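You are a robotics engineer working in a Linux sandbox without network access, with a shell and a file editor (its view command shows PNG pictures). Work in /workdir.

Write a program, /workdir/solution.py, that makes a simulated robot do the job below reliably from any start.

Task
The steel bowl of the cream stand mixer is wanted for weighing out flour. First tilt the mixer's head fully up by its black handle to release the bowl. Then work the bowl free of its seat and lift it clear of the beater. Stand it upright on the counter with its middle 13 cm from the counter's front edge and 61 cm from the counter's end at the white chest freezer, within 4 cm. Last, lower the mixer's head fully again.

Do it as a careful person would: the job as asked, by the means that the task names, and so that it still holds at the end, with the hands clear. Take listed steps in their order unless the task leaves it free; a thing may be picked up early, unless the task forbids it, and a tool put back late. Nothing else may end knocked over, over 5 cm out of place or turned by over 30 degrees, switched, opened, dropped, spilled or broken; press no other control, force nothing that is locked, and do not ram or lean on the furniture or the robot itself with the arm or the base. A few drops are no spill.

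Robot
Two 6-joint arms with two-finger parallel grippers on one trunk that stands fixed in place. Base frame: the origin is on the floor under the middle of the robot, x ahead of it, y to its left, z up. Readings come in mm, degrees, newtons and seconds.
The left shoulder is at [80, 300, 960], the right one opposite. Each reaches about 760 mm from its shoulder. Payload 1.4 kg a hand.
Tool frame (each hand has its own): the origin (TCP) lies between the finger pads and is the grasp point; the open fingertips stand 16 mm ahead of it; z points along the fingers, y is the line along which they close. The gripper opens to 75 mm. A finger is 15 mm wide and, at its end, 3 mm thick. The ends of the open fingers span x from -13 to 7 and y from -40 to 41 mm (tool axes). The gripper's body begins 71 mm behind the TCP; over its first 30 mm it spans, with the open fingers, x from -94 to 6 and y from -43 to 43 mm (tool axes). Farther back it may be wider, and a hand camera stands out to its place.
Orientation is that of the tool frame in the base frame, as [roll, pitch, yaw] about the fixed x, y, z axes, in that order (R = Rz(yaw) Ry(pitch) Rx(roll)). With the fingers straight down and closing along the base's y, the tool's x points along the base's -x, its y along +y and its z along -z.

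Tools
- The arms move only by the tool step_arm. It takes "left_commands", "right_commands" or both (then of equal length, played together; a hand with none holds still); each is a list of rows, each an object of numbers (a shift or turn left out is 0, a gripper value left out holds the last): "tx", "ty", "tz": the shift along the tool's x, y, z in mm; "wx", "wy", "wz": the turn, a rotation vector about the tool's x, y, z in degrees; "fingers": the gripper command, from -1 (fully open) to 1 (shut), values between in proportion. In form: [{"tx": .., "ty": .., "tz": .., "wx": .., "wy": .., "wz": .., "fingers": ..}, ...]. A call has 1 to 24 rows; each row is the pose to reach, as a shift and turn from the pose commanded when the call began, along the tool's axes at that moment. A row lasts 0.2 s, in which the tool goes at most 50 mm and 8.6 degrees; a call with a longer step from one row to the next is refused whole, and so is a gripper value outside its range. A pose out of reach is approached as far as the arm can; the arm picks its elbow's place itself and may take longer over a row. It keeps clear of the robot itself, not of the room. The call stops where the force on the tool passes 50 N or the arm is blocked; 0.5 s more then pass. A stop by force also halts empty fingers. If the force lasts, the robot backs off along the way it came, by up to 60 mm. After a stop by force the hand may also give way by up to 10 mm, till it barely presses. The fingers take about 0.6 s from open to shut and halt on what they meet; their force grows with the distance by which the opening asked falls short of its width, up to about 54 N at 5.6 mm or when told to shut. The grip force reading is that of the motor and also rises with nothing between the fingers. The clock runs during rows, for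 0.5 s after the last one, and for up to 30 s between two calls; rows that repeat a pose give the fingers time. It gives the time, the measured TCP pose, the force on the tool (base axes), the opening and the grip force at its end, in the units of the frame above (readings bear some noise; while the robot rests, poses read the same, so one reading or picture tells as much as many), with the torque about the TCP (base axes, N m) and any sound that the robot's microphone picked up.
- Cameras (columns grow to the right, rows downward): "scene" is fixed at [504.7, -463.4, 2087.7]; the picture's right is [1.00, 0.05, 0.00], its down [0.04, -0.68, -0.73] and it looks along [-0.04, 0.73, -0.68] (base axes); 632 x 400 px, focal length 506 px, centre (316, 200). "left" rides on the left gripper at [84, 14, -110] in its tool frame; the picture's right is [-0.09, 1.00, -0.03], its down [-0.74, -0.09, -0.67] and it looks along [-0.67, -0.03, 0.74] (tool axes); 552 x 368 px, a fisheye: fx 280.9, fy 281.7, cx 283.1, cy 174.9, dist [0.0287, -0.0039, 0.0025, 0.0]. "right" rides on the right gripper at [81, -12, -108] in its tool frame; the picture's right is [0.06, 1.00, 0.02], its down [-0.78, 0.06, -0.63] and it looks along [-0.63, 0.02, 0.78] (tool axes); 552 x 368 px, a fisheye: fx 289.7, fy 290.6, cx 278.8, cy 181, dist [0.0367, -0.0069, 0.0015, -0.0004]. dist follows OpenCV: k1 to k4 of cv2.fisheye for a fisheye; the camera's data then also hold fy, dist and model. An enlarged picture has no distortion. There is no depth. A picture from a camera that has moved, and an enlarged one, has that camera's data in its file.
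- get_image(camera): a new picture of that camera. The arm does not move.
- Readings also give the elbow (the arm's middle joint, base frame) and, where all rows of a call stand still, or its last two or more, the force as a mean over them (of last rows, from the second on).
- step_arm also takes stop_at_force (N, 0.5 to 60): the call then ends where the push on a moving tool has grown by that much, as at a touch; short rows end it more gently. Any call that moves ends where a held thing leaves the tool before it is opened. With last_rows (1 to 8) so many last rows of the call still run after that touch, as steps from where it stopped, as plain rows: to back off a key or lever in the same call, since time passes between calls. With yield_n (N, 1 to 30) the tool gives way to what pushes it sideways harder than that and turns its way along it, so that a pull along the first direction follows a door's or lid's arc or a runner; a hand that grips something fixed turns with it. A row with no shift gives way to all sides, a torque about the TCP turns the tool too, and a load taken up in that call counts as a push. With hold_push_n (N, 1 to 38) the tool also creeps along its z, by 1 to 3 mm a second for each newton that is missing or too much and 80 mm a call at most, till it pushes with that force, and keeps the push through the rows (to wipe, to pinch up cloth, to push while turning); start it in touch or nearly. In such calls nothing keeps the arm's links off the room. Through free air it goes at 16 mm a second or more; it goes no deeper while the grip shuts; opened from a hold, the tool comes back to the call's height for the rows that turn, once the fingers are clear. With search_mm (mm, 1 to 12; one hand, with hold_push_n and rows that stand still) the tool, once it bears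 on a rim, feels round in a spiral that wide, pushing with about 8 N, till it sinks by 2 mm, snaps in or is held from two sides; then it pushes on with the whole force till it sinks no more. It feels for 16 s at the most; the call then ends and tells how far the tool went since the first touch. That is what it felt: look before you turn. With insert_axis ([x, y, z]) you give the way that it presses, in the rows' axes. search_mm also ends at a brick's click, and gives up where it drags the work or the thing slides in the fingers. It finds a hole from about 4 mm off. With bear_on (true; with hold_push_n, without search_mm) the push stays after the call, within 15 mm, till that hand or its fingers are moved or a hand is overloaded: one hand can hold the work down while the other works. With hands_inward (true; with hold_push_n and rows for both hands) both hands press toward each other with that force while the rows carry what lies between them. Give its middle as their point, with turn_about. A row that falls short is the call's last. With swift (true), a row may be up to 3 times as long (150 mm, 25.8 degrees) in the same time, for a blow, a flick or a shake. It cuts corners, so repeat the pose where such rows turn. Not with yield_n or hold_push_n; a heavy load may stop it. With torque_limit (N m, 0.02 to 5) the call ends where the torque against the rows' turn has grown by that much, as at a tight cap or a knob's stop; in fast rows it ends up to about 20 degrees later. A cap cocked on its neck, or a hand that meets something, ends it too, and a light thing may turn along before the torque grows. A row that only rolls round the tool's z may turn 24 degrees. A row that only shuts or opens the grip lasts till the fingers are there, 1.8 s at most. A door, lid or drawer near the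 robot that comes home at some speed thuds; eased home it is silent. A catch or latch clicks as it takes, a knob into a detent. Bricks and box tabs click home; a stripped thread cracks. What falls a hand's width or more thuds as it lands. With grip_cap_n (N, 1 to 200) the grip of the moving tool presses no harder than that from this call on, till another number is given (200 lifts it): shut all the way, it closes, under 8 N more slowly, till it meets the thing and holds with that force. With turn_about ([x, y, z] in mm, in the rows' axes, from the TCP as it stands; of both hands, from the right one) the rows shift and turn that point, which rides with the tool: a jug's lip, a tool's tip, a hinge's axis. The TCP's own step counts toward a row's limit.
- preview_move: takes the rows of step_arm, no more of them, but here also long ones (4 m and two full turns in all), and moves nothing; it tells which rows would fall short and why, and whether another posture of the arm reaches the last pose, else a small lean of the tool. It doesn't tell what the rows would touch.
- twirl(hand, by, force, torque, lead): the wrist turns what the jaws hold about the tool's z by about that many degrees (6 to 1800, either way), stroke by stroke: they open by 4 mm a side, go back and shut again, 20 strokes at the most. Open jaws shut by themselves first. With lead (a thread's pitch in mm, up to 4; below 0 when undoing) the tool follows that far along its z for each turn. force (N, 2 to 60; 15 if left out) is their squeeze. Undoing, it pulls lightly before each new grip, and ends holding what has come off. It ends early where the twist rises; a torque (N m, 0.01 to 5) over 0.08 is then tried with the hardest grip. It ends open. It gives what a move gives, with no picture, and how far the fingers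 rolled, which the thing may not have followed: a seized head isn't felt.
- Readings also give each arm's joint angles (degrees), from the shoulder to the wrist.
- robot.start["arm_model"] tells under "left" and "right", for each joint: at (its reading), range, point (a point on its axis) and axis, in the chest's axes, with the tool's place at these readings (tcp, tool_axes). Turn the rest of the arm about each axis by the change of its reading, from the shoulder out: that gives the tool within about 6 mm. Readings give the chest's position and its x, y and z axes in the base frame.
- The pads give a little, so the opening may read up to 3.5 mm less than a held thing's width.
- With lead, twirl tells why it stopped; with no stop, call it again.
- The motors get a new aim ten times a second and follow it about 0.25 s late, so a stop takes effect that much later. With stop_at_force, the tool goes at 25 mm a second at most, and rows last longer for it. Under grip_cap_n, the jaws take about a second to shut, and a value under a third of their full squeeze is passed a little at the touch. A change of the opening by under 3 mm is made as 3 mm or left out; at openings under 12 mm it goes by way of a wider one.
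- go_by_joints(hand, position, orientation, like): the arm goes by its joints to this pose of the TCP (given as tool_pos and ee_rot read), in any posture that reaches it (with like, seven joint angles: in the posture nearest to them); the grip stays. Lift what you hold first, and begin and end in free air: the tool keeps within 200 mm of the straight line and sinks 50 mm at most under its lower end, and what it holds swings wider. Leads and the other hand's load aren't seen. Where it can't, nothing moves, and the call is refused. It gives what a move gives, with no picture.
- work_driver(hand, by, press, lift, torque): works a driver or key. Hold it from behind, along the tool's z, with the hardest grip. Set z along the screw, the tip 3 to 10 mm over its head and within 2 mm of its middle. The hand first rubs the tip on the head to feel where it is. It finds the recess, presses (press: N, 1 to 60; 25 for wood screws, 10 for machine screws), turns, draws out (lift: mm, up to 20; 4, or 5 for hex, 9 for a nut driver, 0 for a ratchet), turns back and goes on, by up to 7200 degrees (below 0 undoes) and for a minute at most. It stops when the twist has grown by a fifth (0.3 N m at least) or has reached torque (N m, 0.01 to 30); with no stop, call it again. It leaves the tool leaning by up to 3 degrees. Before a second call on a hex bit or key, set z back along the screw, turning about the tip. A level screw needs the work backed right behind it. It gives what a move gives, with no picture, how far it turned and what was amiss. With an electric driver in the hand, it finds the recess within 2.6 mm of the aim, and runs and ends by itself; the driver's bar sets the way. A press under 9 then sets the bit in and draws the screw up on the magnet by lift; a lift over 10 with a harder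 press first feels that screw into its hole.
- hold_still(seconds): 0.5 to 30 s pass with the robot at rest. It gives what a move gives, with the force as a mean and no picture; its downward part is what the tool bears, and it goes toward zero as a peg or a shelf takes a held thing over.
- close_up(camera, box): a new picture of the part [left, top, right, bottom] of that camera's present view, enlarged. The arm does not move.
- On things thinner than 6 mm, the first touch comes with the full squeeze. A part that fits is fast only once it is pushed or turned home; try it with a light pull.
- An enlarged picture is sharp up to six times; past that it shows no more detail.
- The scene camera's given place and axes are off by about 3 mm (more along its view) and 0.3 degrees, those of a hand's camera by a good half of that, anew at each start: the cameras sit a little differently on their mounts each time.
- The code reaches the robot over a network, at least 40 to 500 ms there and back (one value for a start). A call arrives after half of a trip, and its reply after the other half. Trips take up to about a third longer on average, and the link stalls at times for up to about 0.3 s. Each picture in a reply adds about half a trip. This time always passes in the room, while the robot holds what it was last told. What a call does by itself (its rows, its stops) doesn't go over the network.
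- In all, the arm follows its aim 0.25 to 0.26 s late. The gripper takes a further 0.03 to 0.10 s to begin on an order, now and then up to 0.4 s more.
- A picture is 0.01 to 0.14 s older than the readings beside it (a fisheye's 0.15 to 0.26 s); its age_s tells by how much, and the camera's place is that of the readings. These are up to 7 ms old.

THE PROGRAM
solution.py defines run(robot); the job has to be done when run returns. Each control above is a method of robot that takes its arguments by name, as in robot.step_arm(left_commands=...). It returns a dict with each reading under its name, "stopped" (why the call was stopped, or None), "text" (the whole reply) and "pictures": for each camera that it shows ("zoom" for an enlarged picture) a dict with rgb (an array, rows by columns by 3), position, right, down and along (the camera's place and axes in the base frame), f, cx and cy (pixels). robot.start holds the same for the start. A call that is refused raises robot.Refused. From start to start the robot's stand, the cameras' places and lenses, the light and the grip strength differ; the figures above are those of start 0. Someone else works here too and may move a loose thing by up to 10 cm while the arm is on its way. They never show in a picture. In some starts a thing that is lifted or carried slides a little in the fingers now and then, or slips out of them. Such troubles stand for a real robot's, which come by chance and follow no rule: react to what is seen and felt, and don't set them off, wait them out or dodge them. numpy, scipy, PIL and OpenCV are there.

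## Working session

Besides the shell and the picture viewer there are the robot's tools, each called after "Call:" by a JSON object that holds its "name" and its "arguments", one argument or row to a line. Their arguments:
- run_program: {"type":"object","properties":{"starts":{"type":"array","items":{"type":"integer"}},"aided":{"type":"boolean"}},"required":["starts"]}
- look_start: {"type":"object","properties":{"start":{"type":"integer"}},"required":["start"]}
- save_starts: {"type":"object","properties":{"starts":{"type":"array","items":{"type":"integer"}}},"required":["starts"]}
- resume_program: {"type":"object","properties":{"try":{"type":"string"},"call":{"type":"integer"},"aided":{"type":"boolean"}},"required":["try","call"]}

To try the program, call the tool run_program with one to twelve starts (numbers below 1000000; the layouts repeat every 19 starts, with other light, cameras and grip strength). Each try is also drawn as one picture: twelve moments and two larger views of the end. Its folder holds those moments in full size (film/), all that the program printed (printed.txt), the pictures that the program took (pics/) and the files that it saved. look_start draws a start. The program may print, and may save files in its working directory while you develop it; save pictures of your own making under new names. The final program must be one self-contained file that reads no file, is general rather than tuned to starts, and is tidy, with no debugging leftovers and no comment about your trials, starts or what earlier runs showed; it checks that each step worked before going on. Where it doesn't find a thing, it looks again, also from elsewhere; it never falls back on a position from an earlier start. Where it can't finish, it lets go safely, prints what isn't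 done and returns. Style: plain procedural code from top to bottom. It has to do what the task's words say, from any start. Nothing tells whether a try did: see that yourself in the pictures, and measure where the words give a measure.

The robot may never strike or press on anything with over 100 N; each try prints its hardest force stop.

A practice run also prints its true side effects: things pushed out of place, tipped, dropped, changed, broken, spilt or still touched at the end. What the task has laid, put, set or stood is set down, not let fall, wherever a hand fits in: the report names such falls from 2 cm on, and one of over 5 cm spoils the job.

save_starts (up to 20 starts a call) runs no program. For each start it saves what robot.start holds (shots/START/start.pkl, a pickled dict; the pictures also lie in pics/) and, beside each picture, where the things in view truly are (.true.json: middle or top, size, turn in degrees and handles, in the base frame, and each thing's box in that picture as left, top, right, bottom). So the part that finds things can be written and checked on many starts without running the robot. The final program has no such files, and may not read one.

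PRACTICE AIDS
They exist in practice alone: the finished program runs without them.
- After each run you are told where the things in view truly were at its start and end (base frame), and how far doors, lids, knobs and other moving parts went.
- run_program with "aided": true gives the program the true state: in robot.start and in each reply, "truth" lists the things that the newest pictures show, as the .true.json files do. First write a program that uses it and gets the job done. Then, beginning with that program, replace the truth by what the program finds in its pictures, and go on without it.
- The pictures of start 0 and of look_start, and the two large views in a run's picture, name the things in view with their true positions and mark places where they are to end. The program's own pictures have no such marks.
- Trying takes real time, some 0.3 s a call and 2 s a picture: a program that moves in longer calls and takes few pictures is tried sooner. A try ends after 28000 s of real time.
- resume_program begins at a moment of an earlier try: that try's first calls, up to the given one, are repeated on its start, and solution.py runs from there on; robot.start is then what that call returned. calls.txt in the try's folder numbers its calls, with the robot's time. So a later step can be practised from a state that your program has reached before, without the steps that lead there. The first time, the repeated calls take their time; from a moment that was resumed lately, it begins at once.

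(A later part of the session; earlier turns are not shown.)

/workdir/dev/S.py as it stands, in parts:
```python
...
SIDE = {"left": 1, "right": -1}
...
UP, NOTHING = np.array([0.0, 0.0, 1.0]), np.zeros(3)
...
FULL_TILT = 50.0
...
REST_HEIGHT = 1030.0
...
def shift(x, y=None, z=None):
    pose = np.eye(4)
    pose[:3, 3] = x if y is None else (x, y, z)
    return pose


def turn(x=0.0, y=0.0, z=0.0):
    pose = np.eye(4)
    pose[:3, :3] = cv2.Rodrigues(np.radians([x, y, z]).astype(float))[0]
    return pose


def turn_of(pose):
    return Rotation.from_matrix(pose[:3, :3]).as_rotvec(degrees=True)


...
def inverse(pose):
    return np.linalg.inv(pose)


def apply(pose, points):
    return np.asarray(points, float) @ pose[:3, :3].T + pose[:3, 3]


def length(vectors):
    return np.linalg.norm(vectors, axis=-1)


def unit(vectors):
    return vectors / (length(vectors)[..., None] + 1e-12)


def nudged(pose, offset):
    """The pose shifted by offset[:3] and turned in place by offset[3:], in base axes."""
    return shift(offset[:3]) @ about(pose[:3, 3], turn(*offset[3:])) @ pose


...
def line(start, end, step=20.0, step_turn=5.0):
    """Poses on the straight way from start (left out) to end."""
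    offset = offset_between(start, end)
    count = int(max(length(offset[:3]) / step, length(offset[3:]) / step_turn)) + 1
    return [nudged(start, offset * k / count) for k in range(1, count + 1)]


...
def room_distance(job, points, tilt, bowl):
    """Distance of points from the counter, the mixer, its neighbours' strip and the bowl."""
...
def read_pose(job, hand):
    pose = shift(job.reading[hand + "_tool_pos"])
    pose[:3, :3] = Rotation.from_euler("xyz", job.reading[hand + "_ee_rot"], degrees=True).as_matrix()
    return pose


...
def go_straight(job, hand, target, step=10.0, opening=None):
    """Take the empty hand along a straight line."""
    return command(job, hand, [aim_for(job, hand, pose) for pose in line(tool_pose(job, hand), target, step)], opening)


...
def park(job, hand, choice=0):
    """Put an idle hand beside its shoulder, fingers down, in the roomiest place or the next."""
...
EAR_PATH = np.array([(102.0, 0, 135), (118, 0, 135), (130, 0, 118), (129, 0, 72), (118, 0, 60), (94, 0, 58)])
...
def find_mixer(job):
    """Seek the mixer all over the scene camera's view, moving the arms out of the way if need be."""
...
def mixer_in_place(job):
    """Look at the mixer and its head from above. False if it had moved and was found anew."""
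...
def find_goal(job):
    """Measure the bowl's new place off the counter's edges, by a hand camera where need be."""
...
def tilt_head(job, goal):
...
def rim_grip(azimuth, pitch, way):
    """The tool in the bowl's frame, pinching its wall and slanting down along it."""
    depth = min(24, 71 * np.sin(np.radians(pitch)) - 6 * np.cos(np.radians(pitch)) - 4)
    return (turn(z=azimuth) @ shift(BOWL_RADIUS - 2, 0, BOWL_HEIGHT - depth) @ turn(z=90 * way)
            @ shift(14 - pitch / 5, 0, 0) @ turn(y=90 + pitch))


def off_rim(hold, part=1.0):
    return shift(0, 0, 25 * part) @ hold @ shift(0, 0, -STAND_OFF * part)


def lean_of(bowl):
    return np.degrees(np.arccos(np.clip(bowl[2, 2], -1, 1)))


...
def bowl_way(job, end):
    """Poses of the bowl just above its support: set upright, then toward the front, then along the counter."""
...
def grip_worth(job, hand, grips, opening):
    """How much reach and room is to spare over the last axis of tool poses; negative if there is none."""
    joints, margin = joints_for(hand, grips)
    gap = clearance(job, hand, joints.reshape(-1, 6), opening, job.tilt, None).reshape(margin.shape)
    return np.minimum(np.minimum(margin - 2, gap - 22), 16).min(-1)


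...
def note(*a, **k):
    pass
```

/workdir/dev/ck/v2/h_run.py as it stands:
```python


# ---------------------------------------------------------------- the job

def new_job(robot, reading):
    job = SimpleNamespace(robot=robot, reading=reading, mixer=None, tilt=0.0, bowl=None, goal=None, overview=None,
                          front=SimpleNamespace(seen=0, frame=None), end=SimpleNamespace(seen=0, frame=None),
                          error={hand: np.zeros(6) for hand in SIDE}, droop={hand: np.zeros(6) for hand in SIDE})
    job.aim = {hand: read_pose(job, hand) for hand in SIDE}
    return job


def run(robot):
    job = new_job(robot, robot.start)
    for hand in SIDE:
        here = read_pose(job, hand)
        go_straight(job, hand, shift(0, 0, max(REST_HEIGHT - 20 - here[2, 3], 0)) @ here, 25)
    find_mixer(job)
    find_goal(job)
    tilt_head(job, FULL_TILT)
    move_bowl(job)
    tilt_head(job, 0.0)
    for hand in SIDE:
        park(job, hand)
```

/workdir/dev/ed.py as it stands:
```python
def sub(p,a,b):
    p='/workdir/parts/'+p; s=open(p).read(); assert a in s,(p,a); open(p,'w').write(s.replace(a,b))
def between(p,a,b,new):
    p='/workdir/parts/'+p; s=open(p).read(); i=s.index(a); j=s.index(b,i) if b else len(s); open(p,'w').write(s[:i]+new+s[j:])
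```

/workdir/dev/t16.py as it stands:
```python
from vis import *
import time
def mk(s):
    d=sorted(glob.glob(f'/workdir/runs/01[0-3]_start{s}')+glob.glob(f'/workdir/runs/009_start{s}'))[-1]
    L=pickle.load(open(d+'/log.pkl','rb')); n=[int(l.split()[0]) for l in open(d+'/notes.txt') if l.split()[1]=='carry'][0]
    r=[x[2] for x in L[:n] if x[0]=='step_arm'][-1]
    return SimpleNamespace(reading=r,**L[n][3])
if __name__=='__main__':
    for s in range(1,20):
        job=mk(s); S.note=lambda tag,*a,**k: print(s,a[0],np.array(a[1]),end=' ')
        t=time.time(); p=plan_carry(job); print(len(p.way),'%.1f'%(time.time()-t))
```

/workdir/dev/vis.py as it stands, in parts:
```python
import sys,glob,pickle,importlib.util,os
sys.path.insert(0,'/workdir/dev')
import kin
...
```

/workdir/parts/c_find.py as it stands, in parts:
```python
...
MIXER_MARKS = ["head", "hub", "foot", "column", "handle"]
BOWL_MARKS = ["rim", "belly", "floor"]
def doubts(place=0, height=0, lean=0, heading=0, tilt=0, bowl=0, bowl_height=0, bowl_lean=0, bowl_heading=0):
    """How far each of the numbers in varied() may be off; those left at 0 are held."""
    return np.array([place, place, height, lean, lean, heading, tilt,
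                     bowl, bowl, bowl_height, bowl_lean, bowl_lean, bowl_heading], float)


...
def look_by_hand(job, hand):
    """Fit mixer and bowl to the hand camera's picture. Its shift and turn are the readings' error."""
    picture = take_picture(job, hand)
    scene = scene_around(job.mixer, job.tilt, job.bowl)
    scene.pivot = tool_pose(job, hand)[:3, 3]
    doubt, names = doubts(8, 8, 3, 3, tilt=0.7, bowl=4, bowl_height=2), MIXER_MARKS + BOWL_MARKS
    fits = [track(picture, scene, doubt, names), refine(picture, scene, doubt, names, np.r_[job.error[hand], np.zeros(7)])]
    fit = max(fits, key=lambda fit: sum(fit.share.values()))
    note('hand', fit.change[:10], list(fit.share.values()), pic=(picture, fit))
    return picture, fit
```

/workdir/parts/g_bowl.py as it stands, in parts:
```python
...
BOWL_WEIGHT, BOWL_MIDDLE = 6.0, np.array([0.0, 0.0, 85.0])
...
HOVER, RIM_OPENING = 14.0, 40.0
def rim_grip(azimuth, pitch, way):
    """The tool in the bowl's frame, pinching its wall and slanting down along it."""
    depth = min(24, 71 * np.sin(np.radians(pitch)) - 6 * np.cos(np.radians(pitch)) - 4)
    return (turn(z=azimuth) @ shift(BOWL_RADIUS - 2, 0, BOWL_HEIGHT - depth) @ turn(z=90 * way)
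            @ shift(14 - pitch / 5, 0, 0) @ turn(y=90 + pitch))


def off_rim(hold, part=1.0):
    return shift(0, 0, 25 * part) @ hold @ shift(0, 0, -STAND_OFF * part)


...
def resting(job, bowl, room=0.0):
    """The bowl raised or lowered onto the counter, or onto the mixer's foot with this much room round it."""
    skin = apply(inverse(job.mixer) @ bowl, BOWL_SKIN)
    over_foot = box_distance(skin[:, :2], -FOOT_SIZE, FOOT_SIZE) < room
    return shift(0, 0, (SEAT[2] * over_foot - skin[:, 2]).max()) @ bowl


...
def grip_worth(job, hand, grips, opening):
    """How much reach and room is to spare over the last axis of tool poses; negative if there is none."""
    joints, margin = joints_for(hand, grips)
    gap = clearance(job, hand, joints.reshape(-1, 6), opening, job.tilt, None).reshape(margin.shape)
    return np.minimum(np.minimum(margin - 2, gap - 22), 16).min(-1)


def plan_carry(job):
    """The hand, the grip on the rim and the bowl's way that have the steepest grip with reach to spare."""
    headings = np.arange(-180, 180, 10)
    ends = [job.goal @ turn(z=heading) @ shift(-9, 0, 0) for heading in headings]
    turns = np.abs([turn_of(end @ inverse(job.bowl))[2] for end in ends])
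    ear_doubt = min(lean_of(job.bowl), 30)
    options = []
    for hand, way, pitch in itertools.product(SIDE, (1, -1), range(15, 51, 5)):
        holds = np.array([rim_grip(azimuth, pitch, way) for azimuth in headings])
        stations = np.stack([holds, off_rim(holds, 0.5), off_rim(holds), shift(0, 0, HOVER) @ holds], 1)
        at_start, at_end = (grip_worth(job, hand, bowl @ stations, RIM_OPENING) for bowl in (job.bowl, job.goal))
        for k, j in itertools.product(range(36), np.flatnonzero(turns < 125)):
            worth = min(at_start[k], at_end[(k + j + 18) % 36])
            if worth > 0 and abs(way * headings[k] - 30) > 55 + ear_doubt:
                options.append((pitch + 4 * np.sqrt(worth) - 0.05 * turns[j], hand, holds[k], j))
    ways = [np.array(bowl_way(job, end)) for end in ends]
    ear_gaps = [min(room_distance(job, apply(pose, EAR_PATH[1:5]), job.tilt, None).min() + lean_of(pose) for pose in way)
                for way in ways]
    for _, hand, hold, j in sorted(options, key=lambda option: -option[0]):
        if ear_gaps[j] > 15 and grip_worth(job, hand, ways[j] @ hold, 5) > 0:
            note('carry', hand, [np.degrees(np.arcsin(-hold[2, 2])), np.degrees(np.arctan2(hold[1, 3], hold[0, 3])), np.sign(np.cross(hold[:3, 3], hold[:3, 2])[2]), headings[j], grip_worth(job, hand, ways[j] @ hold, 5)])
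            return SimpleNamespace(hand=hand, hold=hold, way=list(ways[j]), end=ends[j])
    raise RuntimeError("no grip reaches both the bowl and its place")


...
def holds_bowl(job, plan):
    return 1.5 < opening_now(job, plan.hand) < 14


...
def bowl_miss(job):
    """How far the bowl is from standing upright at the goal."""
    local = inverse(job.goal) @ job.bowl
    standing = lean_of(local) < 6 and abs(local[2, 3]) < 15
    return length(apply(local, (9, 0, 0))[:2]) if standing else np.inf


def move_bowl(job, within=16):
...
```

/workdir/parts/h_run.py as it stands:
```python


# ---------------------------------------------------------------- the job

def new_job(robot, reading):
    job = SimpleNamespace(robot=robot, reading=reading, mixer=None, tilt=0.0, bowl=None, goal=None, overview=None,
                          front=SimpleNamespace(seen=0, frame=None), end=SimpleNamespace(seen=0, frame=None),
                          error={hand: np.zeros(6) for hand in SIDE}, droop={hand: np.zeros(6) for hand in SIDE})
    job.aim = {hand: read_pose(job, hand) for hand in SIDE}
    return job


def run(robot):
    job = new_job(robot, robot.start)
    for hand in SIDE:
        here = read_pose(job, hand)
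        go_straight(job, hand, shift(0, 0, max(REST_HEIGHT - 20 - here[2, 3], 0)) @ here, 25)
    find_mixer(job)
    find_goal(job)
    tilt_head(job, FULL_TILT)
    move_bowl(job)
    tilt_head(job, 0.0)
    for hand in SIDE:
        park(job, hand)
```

Call:
{"name": "resume_program", "arguments": {
  "try": "012_start15",
  "call": 41,
  "aided": true
}}

```text
start 15: the program ran to its end; ended at 476 s after 214 calls; force stops 0; side effects: none; picture: runs/014_start15/film.png
truly, at the start (base frame, mm): stand mixer head middle [550.0, 657.0, 1173.0], turned to -0.0 degrees (shut 0.0, open 50.0); mixer bowl middle [482.0, 552.0, 1002.0], turned -45.0 degrees; pantry counter top [712.0, 159.0, 887.0], turned -46.0 degrees; flour drawer middle [398.0, 553.0, 751.0], slid to 77.9 (shut 0.0, open 407.0); stand mixer beater middle [492.0, 601.0, 1018.0], turned to 0.0 degrees (shut 0.0, open 180.0); blender speed dial middle [672.0, 469.0, 972.0], turned to 0.0 degrees (shut 0.0, open 120.0)
truly, at the end (base frame, mm): stand mixer head middle [611.0, 717.0, 1248.0], turned to 49.9 degrees (shut 0.0, open 50.0); mixer bowl middle [487.0, 565.0, 1002.0], turned -46.0 degrees; pantry counter top [712.0, 159.0, 887.0], turned -46.0 degrees; stand mixer beater middle [489.0, 598.0, 1211.0], turned to 0.1 degrees (shut 0.0, open 180.0); blender speed dial middle [672.0, 469.0, 972.0], turned to 0.0 degrees (shut 0.0, open 120.0); stand mixer middle [542.0, 650.0, 999.0], turned -46.0 degrees; blender jug middle [756.0, 516.0, 1139.0], turned -46.0 degrees; blender lid middle [739.0, 533.0, 1249.0], turned -46.0 degrees; blender middle [739.0, 533.0, 962.0], turned -46.0 degrees; flour drawer middle [398.0, 553.0, 751.0], slid to 77.9 (shut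 0.0, open 407.0)
truly, parts that move: stand mixer head turns from 0 (shut) to 50 (open) degrees: -0 at the start, -0 to 50 on the way, 49.9 at the end; flour drawer slides from 0 (shut) to 407 (open) mm: 77.9 at the start, 77.9 to 77.9 on the way, 77.9 at the end; stand mixer beater turns from 0 (shut) to 180 (open) degrees: 0 at the start, 0 to 0.1 on the way, 0.1 at the end; blender speed dial turns from 0 (shut) to 120 (open) degrees: 0 at the start, 0 to 0 on the way, 0 at the end; stand mixer speed dial turns from 0 (shut) to 120 (open) degrees: 0 at the start, 0 to 0 on the way, 0 at the end
25 20.6 57N 7.8 t5 | 35N 8.0 t5 | 36N 8.0 t5 | 30N 8.4 t10 | 23N 8.4 t10 | 23N 8.4 t10 | 19N 8.7 t11
35 24 57N 5.5 t3 | 37N 6.1 t5 | 37N 6.1 t5 | 29N 6.3 t5 | 30N 6.3 t5 | 24N 6.7 t6 | 20N 7.0 t7 | 15N 7.8 t8
50 24 57N 4.8 t1 | 37N 5.1 t2 | 36N 5.1 t2 | 30N 5.3 t2 | 30N 5.3 t2 | 25N 5.7 t3 | 20N 6.1 t4 | 13N 8.0 t8
50 36 57N 5.1 t0 | 37N 5.5 t1 | 37N 5.5 t1 | 30N 5.9 t2 | 24N 6.1 t2 | 24N 6.1 t2 | 20N 6.5 t4 | 14N 6.8 t4 | 14N 6.8 t4
38 33 57N 6.8 t1 | 37N 7.2 t5 | 36N 7.2 t5 | 29N 7.2 t5 | 29N 7.2 t5 | 23N 7.4 t5 | 19N 7.8 t6 | 15N 8.4 t7
25 13 58N 6.5 t3 | 37N 6.8 t6 | 37N 6.8 t6 | 33N 7.8 t9
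35 16 57N 6.1 t2 | 36N 6.5 t4 | 36N 6.5 t4 | 32N 7.2 t7 | 25N 7.4 t8
50 16 57N 5.3 t2 | 35N 5.5 t2 | 35N 5.5 t2 | 29N 5.7 t3 | 29N 5.7 t3 | 23N 5.9 t3 | 18N 6.1 t3 | 18N 6.1 t4 | 14N 8.7 t8
```

```bash
cd /workdir/dev
cat > /tmp/e.py <<'E'
import sys; sys.path.insert(0,'/workdir/dev')
from ed import *
sub('g_bowl.py','gap - 22','gap - 19')
sub('g_bowl.py','min(24, 71 * np.sin(np.radians(pitch)) - 6 * np.cos(np.radians(pitch)) - 4)','min(32, 71 * np.sin(np.radians(pitch)) - 6 * np.cos(np.radians(pitch)) - 5)')
sub('g_bowl.py','25 * part','30 * part')
between('h_run.py','def run(robot)',None,'''def look_around(job):
    for hand in SIDE:
        here = read_pose(job, hand)
        go_straight(job, hand, shift(0, 0, max(REST_HEIGHT - 20 - here[2, 3], 0)) @ here, 25)
    find_mixer(job)
    find_goal(job)


def raise_head(job):
    tilt_head(job, FULL_TILT)


def lower_head(job):
    tilt_head(job, 0.0)


def stand_back(job):
    for hand in SIDE:
        try:
            park(job, hand)
        except RuntimeError as trouble:
            print("The %s hand stays where it is: %s." % (hand, trouble))


def check_result(job):
    """With the hands clear, see that the bowl still stands at its place and the head is still down."""
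    stand_back(job)
    move_bowl(job, within=32)
    mixer_in_place(job)
    if job.tilt > 3:
        lower_head(job)


STEPS = [(look_around, "find the mixer and the bowl's new place"),
         (raise_head, "tilt the head up"),
         (move_bowl, "stand the bowl on the counter"),
         (lower_head, "lower the head"),
         (check_result, "check the result")]


def run(robot):
    job = new_job(robot, robot.start)
    for number, (step, _) in enumerate(STEPS):
        try:
            step(job)
        except (RuntimeError, robot.Refused) as trouble:
            print("Stopped because %s. Not done: %s." % (trouble, "; ".join(name for _, name in STEPS[number:])))
            break
    else:
        print("Done: the head is down and the bowl stands %.0f mm from its measured place." % bowl_miss(job))
    stand_back(job)
''')
E
python /tmp/e.py; python t16.py
cat > t33.py <<'E'
from t16 import *
from multiprocessing import Pool
def f(s):
    job=mk(s); rng=np.random.default_rng(s); out=[]
    S.note=lambda tag,*a,**k: out.append('%s%.0f'%(a[0][0],a[1][0]))
    for i in range(14):
        x,y=rng.uniform(150,380),rng.uniform(-250,-170); h=rng.uniform(-150,30)
        job.bowl=resting(job,job.mixer@shift(x,y,0)@turn(z=h)@turn(y=44 if i<11 else 0)@turn(z=rng.choice([-29,29]))@shift(-BOWL_MIDDLE))
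        try: plan_carry(job)
        except RuntimeError: out.append('FAIL(%.0f,%.0f,%.0f)'%(x,y,h))
    return '%d '%s+' '.join(out)
with Pool(4) as p: print('\n'.join(p.map(f,range(1,20))))
E
time OMP_NUM_THREADS=1 python t33.py
```

```text
1 left [ 50.  -37.6   1.  -30.   16. ] 27 0.5
2 left [  25.  -124.7    1.    40.    16. ] 26 0.5
3 right [  45.  -143.    -1.   -10.     9.5] 26 0.5
4 left [ 35.  -65.9   1.  -10.   16. ] 26 0.5
5 left [  40.  -163.5   -1.   -10.     6.8] 27 0.5
6 left [ 45.  -27.    1.  -30.   13.4] 26 0.5
7 left [  50.  -142.4   -1.   -10.    16. ] 29 0.5
8 left [ 35.  -25.9   1.  -40.   11.9] 26 0.5
9 left [ 40.  -26.5   1.  -50.   12.9] 26 0.5
10 right [  40.  -166.5    1.   160.     5.7] 28 0.5
11 right [  50.  -122.4   -1.   -20.    13.9] 25 0.5
12 left [  40.  -163.5   -1.   -10.     3.5] 27 0.5
13 left [ 40.  -26.5   1.    0.    5.5] 27 0.5
14 left [  40.  -163.5   -1.     0.     5.5] 27 0.5
15 left [ 50.  -27.6   1.  -20.   16. ] 26 0.5
16 right [ 35.  -25.9   1.    0.    9.5] 26 0.5
17 left [ 35.  -65.9   1.  -10.   16. ] 26 0.5
18 right [ 30.  -25.3   1.    0.   16. ] 26 0.5
19 left [ 40.  -46.5   1.  -10.    6.9] 29 0.5
1 r40 r50 r50 r50 r50 r45 r50 l45 FAIL(187,-172,-57) l45 r50 l50 l50 l50
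2 r15 FAIL(288,-192,-116) l25 l25 FAIL(247,-199,24) l25 r15 r15 FAIL(175,-242,-114) FAIL(306,-182,-34) l25 l25 r15 l25
3 r50 r50 r50 r50 FAIL(320,-173,-99) r45 r30 r50 r50 r40 r50 r50 r50 r50
4 FAIL(367,-209,26) FAIL(290,-220,-6) FAIL(190,-180,-52) FAIL(260,-216,-8) FAIL(376,-220,24) l30 FAIL(367,-197,-126) FAIL(264,-210,23) l35 FAIL(366,-203,-102) FAIL(364,-211,-28) l35 l35 l35
5 r50 r50 r50 r50 r50 r50 r50 r50 r50 r50 r50 r50 r50 r50
6 r50 r50 r50 r50 r50 r50 r50 r50 l40 FAIL(246,-179,-68) FAIL(274,-172,-100) r50 r50 r50
7 l50 l50 l50 l50 r45 FAIL(293,-171,-111) l50 l35 l50 l50 l50 l50 l50 l50
8 FAIL(225,-171,-93) r50 r50 r50 r50 r50 r40 r50 r50 r50 r50 r50 r50 r50
9 r50 r50 r50 r50 r50 l40 r45 r50 r50 r40 r50 r50 r50 r50
10 r45 r50 r30 r50 r40 FAIL(182,-177,-109) r30 r50 r50 r50 r50 r50 r50 r50
11 r50 r50 r50 r50 r40 r30 r50 r50 r50 r45 r45 r50 r50 r50
12 r50 l45 r50 r50 l50 r50 r50 r50 r50 r50 r50 l50 l50 l50
13 l35 FAIL(168,-174,-40) l25 l50 l50 l45 l45 l50 l45 l50 l50 l50 l50 l50
14 l45 l45 l50 l50 l50 l50 l40 l45 l35 l20 l50 l50 l50 l50
15 FAIL(309,-185,-88) l35 FAIL(229,-213,26) FAIL(344,-206,19) FAIL(154,-179,-80) FAIL(273,-174,-90) FAIL(359,-213,24) l50 FAIL(207,-186,-103) l50 l50 l50 l50 l45
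16 r50 r40 r45 r50 r50 r35 r50 r45 r50 r45 r30 r50 r50 r50
17 l25 FAIL(199,-219,-73) FAIL(291,-191,-147) FAIL(289,-243,30) l25 FAIL(152,-236,-120) l35 FAIL(337,-218,-113) l35 l20 l25 l35 l35 l35
18 r50 r50 r50 r45 r50 r50 r50 r50 r50 r50 r50 r50 r50 r50
19 FAIL(247,-176,-101) l25 FAIL(274,-225,15) l40 l40 FAIL(299,-177,-141) l40 FAIL(274,-213,22) l40 FAIL(189,-185,-56) FAIL(306,-214,3) l40 l40 l40
real	1m26.359s
user	2m44.305s
sys	0m0.086s
```

```bash
cd /workdir/dev && cat > t34.py <<'E'
from t16 import *
F={1:[(187,-172,-57)],2:[(288,-192,-116),(247,-199,24),(175,-242,-114),(306,-182,-34)],3:[(320,-173,-99)],4:[(367,-209,26),(290,-220,-6),(190,-180,-52),(260,-216,-8),(367,-197,-126),(364,-211,-28)],6:[(246,-179,-68)],15:[(309,-185,-88),(229,-213,26),(154,-179,-80)],17:[(199,-219,-73),(152,-236,-120),(337,-218,-113)],19:[(274,-225,15),(306,-214,3)]}
for s,l in F.items():
  job=mk(s)
  for x,y,h in l:
    job.bowl=resting(job,job.mixer@shift(x,y,0)@turn(z=h)@turn(y=44)@shift(-BOWL_MIDDLE))
    headings=np.arange(-180,180,10); ends=[job.goal@turn(z=a)@shift(-9,0,0) for a in headings]
    ways=[np.array(bowl_way(job,e)) for e in ends]
    eg=np.array([min(room_distance(job,apply(p,EAR_PATH[1:5]),job.tilt,None).min()+lean_of(p) for p in w) for w in ways])
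    n0=n1=0; ps=set()
    for hand,way,pitch in itertools.product(SIDE,(1,-1),range(15,91,5)):
        holds=np.array([rim_grip(a,pitch,way) for a in headings]); st=np.stack([holds,off_rim(holds,.5),off_rim(holds)],1)
        ok=(grip_worth(job,hand,job.bowl@st,40)>0)&(abs(way*headings-30)>85); n0+=ok.sum()
        ok&=grip_worth(job,hand,ways[0][None,:12]@holds[:,None],5)>0; n1+=ok.sum()
        if ok.any(): ps.add(pitch)
    print(s,(x,y,h),'base',(inverse(job.mixer)@job.bowl)[:2,3],'ear ok',(eg>15).sum(),'start',n0,'right',n1,sorted(ps))
E
python t34.py
```

```text
1 (187, -172, -57) base [ 154.8 -122.8] ear ok 36 start 319 right 1 [35]
2 (288, -192, -116) base [ 314.1 -139. ] ear ok 36 start 61 right 0 []
2 (247, -199, 24) base [ 193.3 -223.1] ear ok 36 start 0 right 0 []
2 (175, -242, -114) base [ 199.2 -188.1] ear ok 36 start 174 right 3 [25, 30, 35]
2 (306, -182, -34) base [ 257.3 -149. ] ear ok 36 start 33 right 0 []
3 (320, -173, -99) base [ 329.2 -114.7] ear ok 36 start 217 right 0 []
4 (367, -209, 26) base [ 313.9 -235.1] ear ok 36 start 0 right 0 []
4 (290, -220, -6) base [ 231.3 -214.1] ear ok 36 start 0 right 0 []
4 (190, -180, -52) base [ 153.7 -133.8] ear ok 36 start 63 right 1 [30]
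4 (260, -216, -8) base [ 201.5 -208. ] ear ok 36 start 0 right 0 []
4 (367, -197, -126) base [ 401.7 -149.5] ear ok 36 start 29 right 0 []
4 (364, -211, -28) base [ 311.9 -183.5] ear ok 36 start 0 right 0 []
6 (246, -179, -68) base [ 224.2 -124.1] ear ok 36 start 311 right 18 [15, 20, 25, 30, 35, 40, 45, 50]
15 (309, -185, -88) base [ 307.4 -126.5] ear ok 36 start 132 right 4 [25, 30, 35, 40]
15 (229, -213, 26) base [ 176.3 -239.4] ear ok 36 start 0 right 0 []
15 (154, -179, -80) base [ 144.3 -121.6] ear ok 36 start 140 right 0 []
17 (199, -219, -73) base [ 181.6 -162.8] ear ok 36 start 117 right 17 [15, 20, 25, 30, 35, 40, 45, 50]
17 (152, -236, -120) base [ 181.4 -185.2] ear ok 36 start 222 right 0 []
17 (337, -218, -113) base [ 359.9 -163.9] ear ok 36 start 66 right 0 []
19 (274, -225, 15) base [ 216.8 -240.7] ear ok 36 start 0 right 0 []
19 (306, -214, 3) base [ 246.9 -217.5] ear ok 36 start 0 right 0 []
```

```bash
cd /workdir/dev && cat > /tmp/e.py <<'E'
import sys; sys.path.insert(0,'/workdir/dev')
from ed import *
between('g_bowl.py','def bowl_way','def grip_worth','''def bowl_way(job, end):
    """Poses of the bowl just above its support: set upright, then toward the front, then along the counter."""
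    start, stop, lean = inverse(job.goal) @ job.bowl, inverse(job.goal) @ end, lean_of(job.bowl)
    upright = nudged(start, np.r_[0, -start[1, 3] * min(lean / 44, 1), 0, lean * unit(np.cross(start[:3, 2], UP))])
    poses, first, last = line(upright, stop, 12, 4), upright[1, 3], stop[1, 3]
    for k, pose in enumerate(poses, 1):
        pose[1, 3] = np.interp(k / len(poses), (0, 0.4, 0.85, 1), (first, min(first, last - 8), last - 8, last))
    return [shift(0, 0, HOVER) @ resting(job, job.goal @ pose, 10) for pose in line(start, upright, 12, 4) + poses]


''')
between('g_bowl.py','def plan_carry','def bowl_quality','''def plan_carry_to(job, place):
    """The hand, the grip on the rim and the bowl's way that have the steepest grip with reach to spare."""
    headings = np.arange(-180, 180, 10)
    ends = [place @ turn(z=heading) @ shift(-9, 0, 0) for heading in headings]
    turns = np.abs([turn_of(end @ inverse(job.bowl))[2] for end in ends])
    ear_doubt = min(lean_of(job.bowl), 30)
    options = []
    for hand, way, pitch in itertools.product(SIDE, (1, -1), range(20, 51, 5)):
        holds = np.array([rim_grip(azimuth, pitch, way) for azimuth in headings])
        stations = np.stack([holds, off_rim(holds, 0.5), off_rim(holds), shift(0, 0, HOVER) @ holds], 1)
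        at_start, at_end = (grip_worth(job, hand, bowl @ stations, RIM_OPENING) for bowl in (job.bowl, place))
        for k, j in itertools.product(range(36), np.flatnonzero(turns < 150)):
            worth = min(at_start[k], at_end[(k + j + 18) % 36])
            if worth > 0 and abs(way * headings[k] - 28) > 60 + ear_doubt:
                options.append((pitch + 4 * np.sqrt(worth) - 0.05 * turns[j], hand, holds[k], j))
    ways = [np.array(bowl_way(job, end)) for end in ends]
    ear_free = [all(room_distance(job, apply(pose, EAR_PATH[1:5]), job.tilt, None).min() > 15
                    for pose in way if lean_of(pose) < 15) for way in ways]
    for _, hand, hold, j in sorted(options, key=lambda option: -option[0]):
        if ear_free[j] and grip_worth(job, hand, ways[j][::2] @ hold, 5) > 0:
            note('carry', hand, [np.degrees(np.arcsin(-hold[2, 2])), np.degrees(np.arctan2(hold[1, 3], hold[0, 3])), np.sign(np.cross(hold[:3, 3], hold[:3, 2])[2]), headings[j], grip_worth(job, hand, ways[j] @ hold, 5), length(place[:3, 3] - job.goal[:3, 3])])
            return SimpleNamespace(hand=hand, hold=hold, way=list(ways[j]), end=ends[j])
    return None


def plan_carry(job):
    """A plan for the goal or else for a place beside it, from where another grip can take over."""
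    for along in (0, -70, 70):
        plan = plan_carry_to(job, job.goal @ shift(along, -abs(along) / 3, 0))
        if plan is not None:
            return plan
    raise RuntimeError("no grip reaches both the bowl and its place")


''')
E
python /tmp/e.py; python t16.py; sed -i "s/rng.uniform(-250,-170); h=rng.uniform(-150,30)/rng.uniform(-240,-150); h=rng.uniform(-150,10)/; s/@shift(-BOWL_MIDDLE))/)/; s/'%s%.0f'%(a\[0\]\[0\],a\[1\]\[0\])/'%s%.0f%s'%(a[0][0],a[1][0],'*'*int(a[1][5]>1))/; s/uniform(150,380)/uniform(170,330)/" t33.py; time OMP_NUM_THREADS=1 python t33.py
```

```text
1 left [ 50.  -37.6   1.  -30.   16.    0. ] 27 0.5
2 left [  25.  -124.7    1.    40.    16.     0. ] 26 0.5
3 right [  45.  -143.    -1.   -10.     9.5    0. ] 26 0.5
4 left [ 35.  -65.9   1.  -10.   16.    0. ] 26 0.5
5 left [  40.  -163.5   -1.   -10.     6.8    0. ] 27 0.5
6 left [ 45.  -37.    1.  -20.   14.5   0. ] 26 0.5
7 left [  50.  -142.4   -1.   -10.    16.     0. ] 29 0.5
8 left [ 35.  -35.9   1.  -30.   12.3   0. ] 26 0.5
9 left [ 40.  -36.5   1.  -30.    9.8   0. ] 26 0.5
10 right [  40.  -166.5    1.   160.     6.     0. ] 28 0.5
11 right [  50.  -122.4   -1.   -20.    14.6    0. ] 25 0.5
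12 left [  40.  -163.5   -1.   -10.     2.5    0. ] 26 0.5
13 left [ 35.  -35.9   1.    0.    8.1   0. ] 27 0.5
14 left [  40.  -163.5   -1.     0.     5.5    0. ] 27 0.5
15 left [ 50.  -37.6   1.  -10.   15.7   0. ] 26 0.5
16 right [  40.  -123.5   -1.   -20.     8.9    0. ] 26 0.5
17 left [ 35.  -65.9   1.  -10.   16.    0. ] 26 0.5
18 right [  35.  -114.1   -1.   -20.    10.8    0. ] 26 0.5
19 left [ 40.  -46.5   1.  -10.    7.1   0. ] 29 0.5
1 r50 r50 r50 r50 r50 r45 r50 r50 r50 l50 l50 l50 l50 l50
2 r20 FAIL(266,-174,-120) l25 l25 FAIL(238,-183,5) l25 r20 FAIL(318,-198,-39) FAIL(187,-231,-118) r20 l25 l25 l25 l25
3 r50 r50 r50 r50 r50 r50 r50 r50 r50 r50 r50 r50 r50 r50
4 FAIL(321,-194,6) FAIL(267,-206,-22) l35 FAIL(246,-201,-24) FAIL(327,-207,5) l35 FAIL(321,-180,-129) FAIL(249,-195,3) l35 l30 l20 l35 l35 l35
5 r50 r50 r50 r50 r50 r50 r50 r50 r50 r50 r50 r50 r50 r50
6 r50 r50 r50 r50 r50 r50 r50 r50 r50 r50 r50 r50 r50 r50
7 l50 l50 l50 l50 r45 l50 l50 l45 l50 l50 l50 l50 l50 l50
8 r50 r50 r50 r50 r50 r50 r50 r50 r50 r50 r50 r50 r50 r50
9 r50 r50 r50 r50 r50 r50 r50 r50 r50 r50 r50 r50 r50 r50
10 r50 r50 r40 r50 r50 r50 r40 r50 r50 r50 r50 r50 r50 r50
11 r50 r50 r50 r50 r50 r40 r50 r50 r40 r50 r50 r50 r50 r50
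12 r50 l50 r50 r50 l50 l50 r50 r50 r50 r50 r50 l50 l50 l50
13 l40 l50 l40 l50 l50 l50 l50 l50 l50 l50 l50 l50 l50 l50
14 l50 l50 l50 l50 l50 l50 l50 l50 l40 l30 l50 l50 l50 l50
15 l40 l45 FAIL(225,-199,6) FAIL(305,-190,1) FAIL(173,-160,-88) l35 FAIL(315,-198,5) l50 l50 l50 l50 l50 l50 l45
16 r50 r45 r50 r50 r50 r45 r50 r50 r50 r50 r40 r50 r50 r50
17 l35 l35 FAIL(268,-174,-148) FAIL(267,-232,10) l35 l50* l35 l25 l35 l30 l35 l35 l35 l35
18 r50 r50 r50 r50 r50 r50 r50 r50 r50 r50 r50 r50 r50 r50
19 l40 l30 FAIL(256,-212,-3) l40 l40 l35 l40 FAIL(256,-198,3) l40 l40 FAIL(279,-199,-14) l40 l40 l40
real	1m23.588s
user	2m40.826s
sys	0m0.096s
```

```bash
cd /workdir/dev && cat > /tmp/e.py <<'E'
import sys; sys.path.insert(0,'/workdir/dev')
from ed import *
between('g_bowl.py','''    return None


def plan_carry(job)''','''    raise RuntimeError("no grip reaches''','')
sub('g_bowl.py','def plan_carry_to(job, place)','def plan_carry(job)')
sub('g_bowl.py','ends = [place @','ends = [job.goal @')
sub('g_bowl.py','(job.bowl, place))','(job.bowl, job.goal))')
sub('g_bowl.py',', length(place[:3, 3] - job.goal[:3, 3])]',']')
sub('g_bowl.py','return 1.5 < opening_now','return 1 < opening_now')
sub('c_find.py','''    doubt, names = doubts(8, 8, 3, 3, tilt=0.7, bowl=4, bowl_height=2), MIXER_MARKS + BOWL_MARKS''','''    doubt, names = doubts(8, 8, 3, 3, tilt=0.7, bowl=4, bowl_height=2), MIXER_MARKS + BOWL_MARKS''')
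E
python /tmp/e.py; ./build.sh dev; cd ..; for s in 20 37 40 30; do tail -1 runs/013_start$s/calls.txt; done
```

```text
1322 solution.py
61 146.8 s close_up
67 139.8 s close_up
62 121.3 s close_up
58 123.9 s close_up
```

Call:
{"name": "resume_program", "arguments": {
  "try": "013_start20",
  "call": 59,
  "aided": true
}}

```text
start 20: the program ran to its end; ended at 333 s after 79 calls; force stops 0; side effects: none; picture: runs/015_start20/film.png
truly, at the start (base frame, mm): stand mixer head middle [641.0, 176.0, 1165.0], turned to -0.0 degrees (shut 0.0, open 50.0); mixer bowl middle [514.0, 154.0, 995.0], turned -93.0 degrees; pantry counter top [414.0, -296.0, 880.0], turned -90.0 degrees; first twine drawer middle [536.0, -310.0, 719.0], slid to 0.0 (shut 0.0, open 407.0); sponge middle [604.0, -309.0, 896.0]; flour drawer middle [537.0, 206.0, 743.0], slid to 0.0 (shut 0.0, open 407.0); stand mixer beater middle [560.0, 175.0, 1011.0], turned to 0.0 degrees (shut 0.0, open 180.0); second twine drawer middle [536.0, -310.0, 537.0], slid to 0.0 (shut 0.0, open 407.0); stand mixer middle [630.0, 175.0, 991.0], turned -90.0 degrees
truly, at the end (base frame, mm): stand mixer head middle [641.0, 176.0, 1165.0], turned to -0.0 degrees (shut 0.0, open 50.0); mixer bowl middle [454.0, -133.0, 955.0], turned -100.0 degrees; pantry counter top [414.0, -296.0, 880.0], turned -90.0 degrees; sponge middle [604.0, -309.0, 896.0]; stand mixer beater middle [560.0, 175.0, 1011.0], turned to 0.0 degrees (shut 0.0, open 180.0)
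truly, parts that move: stand mixer head turns from 0 (shut) to 50 (open) degrees: -0 at the start, -0 to 50 on the way, -0 at the end; first twine drawer slides from 0 (shut) to 407 (open) mm: 0 at the start, 0 to 0 on the way, 0 at the end; flour drawer slides from 0 (shut) to 407 (open) mm: 0 at the start, 0 to 0 on the way, 0 at the end; stand mixer beater turns from 0 (shut) to 180 (open) degrees: 0 at the start, 0 to 0 on the way, 0 at the end; second twine drawer slides from 0 (shut) to 407 (open) mm: 0 at the start, 0 to 0 on the way, 0 at the end; blender speed dial turns from 0 (shut) to 120 (open) degrees: 0 at the start, 0 to 0.6 on the way, 0.6 at the end; blender drive turns from 0 (shut) to 180 (open) degrees: -0 at the start, -0 to -0 on the way, -0 at the end; stand mixer speed dial turns from 0 (shut) to 120 (open) degrees: 0 at the start, 0 to 0 on the way, 0 at the end
Done: the head is down and the bowl stands 1 mm from its measured place.
```

Call:
{"name": "resume_program", "arguments": {
  "try": "013_start37",
  "call": 65,
  "aided": true
}}

```text
start 37: the program ran to its end; ended at 322 s after 91 calls; force stops 0; side effects: none; picture: runs/016_start37/film.png
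truly, at the start (base frame, mm): stand mixer head middle [653.0, -118.0, 1162.0], turned to -0.0 degrees (shut 0.0, open 50.0); mixer bowl middle [548.0, -131.0, 992.0], turned -93.0 degrees; pantry counter top [372.0, -560.0, 877.0], turned -96.0 degrees; sponge middle [593.0, -555.0, 893.0]; first twine drawer middle [491.0, -589.0, 716.0], slid to 0.0 (shut 0.0, open 407.0)
truly, at the end (base frame, mm): stand mixer head middle [653.0, -118.0, 1162.0], turned to -0.0 degrees (shut 0.0, open 50.0); mixer bowl middle [423.0, -379.0, 952.0], turned 161.0 degrees; pantry counter top [372.0, -560.0, 877.0], turned -96.0 degrees
truly, parts that move: stand mixer head turns from 0 (shut) to 50 (open) degrees: -0 at the start, -0 to 50 on the way, -0 at the end; first twine drawer slides from 0 (shut) to 407 (open) mm: 0 at the start, 0 to 0 on the way, 0 at the end; stand mixer beater turns from 0 (shut) to 180 (open) degrees: 0 at the start, 0 to 0 on the way, 0 at the end; zinnia seed drawer slides from 0 (shut) to 139 (open) mm: 27.3 at the start, 27.3 to 27.3 on the way, 27.3 at the end; dill seed drawer slides from 0 (shut) to 139 (open) mm: 0 at the start, 0 to 0 on the way, 0 at the end; stand mixer speed dial turns from 0 (shut) to 120 (open) degrees: 0 at the start, 0 to 0 on the way, 0 at the end; carrot seed drawer slides from 0 (shut) to 139 (open) mm: 0 at the start, 0 to 0 on the way, 0 at the end; flour drawer slides from 0 (shut) to 407 (open) mm: 0 at the start, 0 to 0 on the way, 0 at the end
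Done: the head is down and the bowl stands 4 mm from its measured place.
```

Call:
{"name": "resume_program", "arguments": {
  "try": "013_start40",
  "call": 60,
  "aided": true
}}

```text
start 40: the program ran to its end; ended at 412 s after 121 calls; force stops 1, the hardest at 50 N; side effects: mixer bowl tipped; mixer bowl was let fall 3 cm into its place; picture: runs/017_start40/film.png
truly, at the start (base frame, mm): stand mixer head middle [669.0, 386.0, 1161.0], turned to -0.0 degrees (shut 0.0, open 50.0); mixer bowl middle [603.0, 296.0, 991.0], turned -53.0 degrees; pantry counter top [781.0, -125.0, 875.0], turned -52.0 degrees; flour drawer middle [568.0, 347.0, 739.0], slid to 0.0 (shut 0.0, open 407.0); stand mixer beater middle [606.0, 336.0, 1007.0], turned to 0.0 degrees (shut 0.0, open 180.0); stand mixer middle [661.0, 380.0, 987.0], turned -52.0 degrees
truly, at the end (base frame, mm): stand mixer head middle [739.0, 434.0, 1237.0], turned to 50.0 degrees (shut 0.0, open 50.0); mixer bowl middle [594.0, 53.0, 946.0], turned -60.0 degrees; pantry counter top [781.0, -125.0, 875.0], turned -52.0 degrees; stand mixer beater middle [619.0, 314.0, 1200.0], turned to -62.7 degrees (shut 0.0, open 180.0); flour drawer middle [568.0, 347.0, 739.0], slid to 0.0 (shut 0.0, open 407.0)
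truly, parts that move: stand mixer head turns from 0 (shut) to 50 (open) degrees: -0 at the start, -0 to 50 on the way, 50 at the end; flour drawer slides from 0 (shut) to 407 (open) mm: 0 at the start, 0 to 0 on the way, 0 at the end; stand mixer beater turns from 0 (shut) to 180 (open) degrees: 0 at the start, -62.7 to 0 on the way, -62.7 at the end; blender speed dial turns from 0 (shut) to 120 (open) degrees: 0 at the start, 0 to 0 on the way, 0 at the end; stand mixer speed dial turns from 0 (shut) to 120 (open) degrees: 0 at the start, 0 to 0 on the way, 0 at the end
Stopped because the bowl does not stand at its place. Not done: stand the bowl on the counter; lower the head; check the result.
```

Call:
{"name": "resume_program", "arguments": {
  "try": "013_start30",
  "call": 56,
  "aided": true
}}

```text
start 30: the program ran to its end; ended at 178 s after 22 calls; force stops 0; side effects: mixer bowl was dropped, not set down; mixer bowl was let fall 5 cm into its place; picture: runs/018_start30/film.png
truly, at the start (base frame, mm): stand mixer head middle [619.0, -511.0, 1175.0], turned to -0.0 degrees (shut 0.0, open 50.0); mixer bowl middle [504.0, -451.0, 1005.0], turned -134.0 degrees; flour drawer middle [563.0, -418.0, 753.0], slid to 0.0 (shut 0.0, open 407.0); stand mixer beater middle [559.0, -457.0, 1020.0], turned to 0.0 degrees (shut 0.0, open 180.0); blender speed dial middle [440.0, -646.0, 974.0], turned to 0.0 degrees (shut 0.0, open 120.0)
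truly, at the end (base frame, mm): stand mixer head middle [683.0, -568.0, 1251.0], turned to 50.0 degrees (shut 0.0, open 50.0); mixer bowl middle [332.0, -504.0, 964.0], turned -138.0 degrees; pantry counter top [134.0, -707.0, 889.0], turned -132.0 degrees; blender speed dial middle [440.0, -646.0, 974.0], turned to 0.0 degrees (shut 0.0, open 120.0); sponge middle [289.0, -820.0, 905.0]; stand mixer beater middle [556.0, -455.0, 1213.0], turned to 0.0 degrees (shut 0.0, open 180.0); blender drive middle [509.0, -708.0, 1036.0], turned to -0.0 degrees (shut 0.0, open 180.0); blender middle [509.0, -708.0, 964.0], turned -132.0 degrees; blender jug middle [493.0, -726.0, 1142.0], turned -132.0 degrees
truly, parts that move: stand mixer head turns from 0 (shut) to 50 (open) degrees: -0 at the start, -0 to 50 on the way, 50 at the end; flour drawer slides from 0 (shut) to 407 (open) mm: 0 at the start, 0 to 0 on the way, 0 at the end; stand mixer beater turns from 0 (shut) to 180 (open) degrees: 0 at the start, 0 to 0 on the way, 0 at the end; blender speed dial turns from 0 (shut) to 120 (open) degrees: 0 at the start, 0 to 0 on the way, 0 at the end; stand mixer speed dial turns from 0 (shut) to 120 (open) degrees: 0 at the start, 0 to 0 on the way, 0 at the end; first twine drawer slides from 0 (shut) to 407 (open) mm: 0 at the start, 0 to 0 on the way, 0 at the end; blender drive turns from 0 (shut) to 180 (open) degrees: -0 at the start, -0 to -0 on the way, -0 at the end
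Stopped because no grip reaches both the bowl and its place. Not done: stand the bowl on the counter; lower the head; check the result.
```

```bash
cd /workdir && cut -c1-210 runs/017_start40/notes.txt | sed 's/head [0-9.]* //' | head -52; echo; cut -c1-200 runs/018_start30/notes.txt
```

```text
4 find 0.66 1.80 || bowl [596, 54, 947] 43
5 find 2.66 50.3 || bowl [596, 54, 947] 43
5 front 380 [-312 -0.40] || bowl [596, 54, 947] 43
5 end 0.00 None || bowl [596, 54, 947] 43
10 hand [12.3 0.30 -5.3 -1.14 -1.19 0.67 -0.09 -0.86 1.79 -0.09] [0.56 0.20 0.83 0.93 0.00 0.21 0.29 0.00] || bowl [596, 54, 947] 43
10 front 329 [-317 -0.40] || bowl [596, 54, 947] 43
10 end 255 -323 || bowl [596, 54, 947] 43
10 goal [690 39.4 870] [286 -184 -0.00] || bowl [596, 54, 947] 43
11 bowl 0.21 [0.58 0.22 -0.11 0.02 0.01] || bowl [596, 54, 947] 43
15 sought 1.22 [164 -213 30.5] 43.9 || bowl [596, 54, 947] 43
15 miss inf || bowl [596, 54, 947] 43
16 ear 0.00 || bowl [596, 54, 947] 43
16 carry left [30.0 -175 -1.00 -40.0 0.41] || bowl [596, 54, 947] 43
20 bowl 0.48 [-0.92 0.13 -0.11 0.17 -0.07] || bowl [596, 54, 947] 43
24 sought 1.21 [163 -213 31.4] 43.9 || bowl [596, 54, 947] 43
24 miss inf || bowl [596, 54, 947] 43
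25 ear 0.00 || bowl [596, 54, 947] 43
25 carry left [30.0 -165 -1.00 -50.0 11.3] || bowl [596, 54, 947] 43
29 bowl 1.16 [0.24 -0.23 -0.20 -0.02 -0.02] || bowl [596, 54, 947] 43
30 hand [4.0 -0.47 -2.03 -1.51 -0.65 0.30 0.00 0.76 1.31 0.06] [0.00 0.00 0.14 0.24 0.00 0.00 0.80 0.00] || bowl [596, 54, 947] 43
32 !! stopped in row 16 (left hand): the force on the tool passed its limit at 50 N (the readings are from after the stop); the commanded pose is now the measured one [] || bowl [596, 54, 947] 43
36 sought 1.20 [164 -213 30.3] 43.9 || bowl [596, 54, 947] 43
36 miss inf || bowl [596, 54, 947] 43
37 ear 0.00 || bowl [596, 54, 947] 43
37 carry left [30.0 -175 -1.00 -40.0 0.58] || bowl [596, 54, 947] 43
41 bowl 1.21 [-0.14 0.04 0.07 -0.05 0.03] || bowl [596, 54, 947] 43
42 hand [6.8 0.94 3.8 -1.20 -0.38 0.28 0.02 1.63 0.50 0.07] [0.45 0.04 0.00 0.00 0.00 0.97 0.40 0.00] || bowl [596, 54, 947] 43
50 sought 1.21 [164 -213 30.3] 43.9 || bowl [596, 54, 947] 43
50 miss inf || bowl [596, 54, 947] 43
51 ear 0.00 || bowl [596, 54, 947] 43
51 carry left [30.0 -175 -1.00 -40.0 0.64] || bowl [596, 54, 947] 43
55 bowl 1.20 [-0.11 -0.02 0.01 -0.06 0.05] || bowl [596, 54, 947] 43
56 hand [5.7 0.36 3.2 -1.26 -0.78 0.80 0.01 1.35 0.30 0.13] [0.46 0.04 0.00 0.00 0.00 0.99 0.44 0.00] || bowl [596, 54, 947] 43
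70 sought 1.21 [164 -213 30.6] 43.9 || bowl [596, 54, 947] 43
70 miss inf || bowl [596, 54, 947] 43
71 ear 0.00 || bowl [596, 54, 947] 43
71 carry left [30.0 -175 -1.00 -40.0 0.67] || bowl [596, 54, 947] 43
75 bowl 1.22 [-0.13 0.04 0.04 -0.05 0.01] || bowl [596, 54, 947] 43
76 hand [7.1 0.52 3.3 -1.24 -0.31 0.33 -0.04 1.38 0.28 0.25] [0.39 0.04 0.00 0.00 0.00 0.95 0.52 0.00] || bowl [596, 54, 947] 43
90 sought 1.21 [167 -213 30.2] 43.9 || bowl [598, 53, 947] 43
90 miss inf || bowl [598, 53, 947] 43
91 ear 0.00 || bowl [598, 53, 947] 43
91 carry left [30.0 -175 -1.00 -40.0 2.51] || bowl [598, 53, 947] 43
95 bowl 1.21 [-0.16 0.10 0.18 -0.05 0.02] || bowl [598, 53, 947] 43
96 hand [6.2 0.75 4.2 -1.11 -0.06 0.18 -0.02 1.22 0.34 0.29] [0.49 0.04 0.00 0.00 0.00 0.93 0.52 0.00] || bowl [598, 53, 947] 43
104 sought 1.21 [166 -213 30.8] 43.9 || bowl [598, 53, 947] 43
104 miss inf || bowl [598, 53, 947] 43
105 ear 0.00 || bowl [598, 53, 947] 43
105 carry left [30.0 -175 -1.00 -40.0 2.02] || bowl [598, 53, 947] 43
109 bowl 1.21 [-0.07 0.01 0.02 -0.06 0.01] || bowl [598, 53, 947] 43
110 hand [6.7 0.44 3.8 -1.07 0.01 0.12 -0.01 1.33 0.34 0.26] [0.45 0.04 0.00 0.00 0.00 0.95 0.48 0.00] || bowl [598, 53, 947] 43

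4 find 1.15 -0.28 || head 50.0 bowl [332, -504, 964] 0
5 find 1.76 50.1 || head 50.0 bowl [332, -504, 964] 0
5 front 103 [-214 -1.60] || head 50.0 bowl [332, -504, 964] 0
5 end 143 -299 || head 50.0 bowl [332, -504, 964] 0
10 hand [2.20 -0.67 6.3 3.3 -0.21 -0.03 0.25 0.59 0.07 0.20] [0.69 0.60 0.59 0.76 0.00 0.15 0.10 0.00] || head 50.0 bowl [332, -504, 964] 0
10 front 257 [-319 -0.40] || head 50.0 bowl [332, -504, 964] 0
10 end 343 -307 || head 50.0 bowl [332, -504, 964] 0
10 goal [274 -601 883] [302 -191 0.00] || head 50.0 bowl [332, -504, 964] 0
11 bowl 0.36 [-1.90 -1.67 -0.07 0.00 0.17] || head 50.0 bowl [332, -504, 964] 0
15 sought 1.21 [170 -206 0.91] 0.88 || head 50.0 bowl [332, -504, 964] 0
19 sought 1.09 [3.7 -51.7 63.3] 39.3 || head 50.0 bowl [332, -504, 964] 0
19 miss inf || head 50.0 bowl [332, -504, 964] 0
20 ear 0.00 || head 50.0 bowl [332, -504, 964] 0
```

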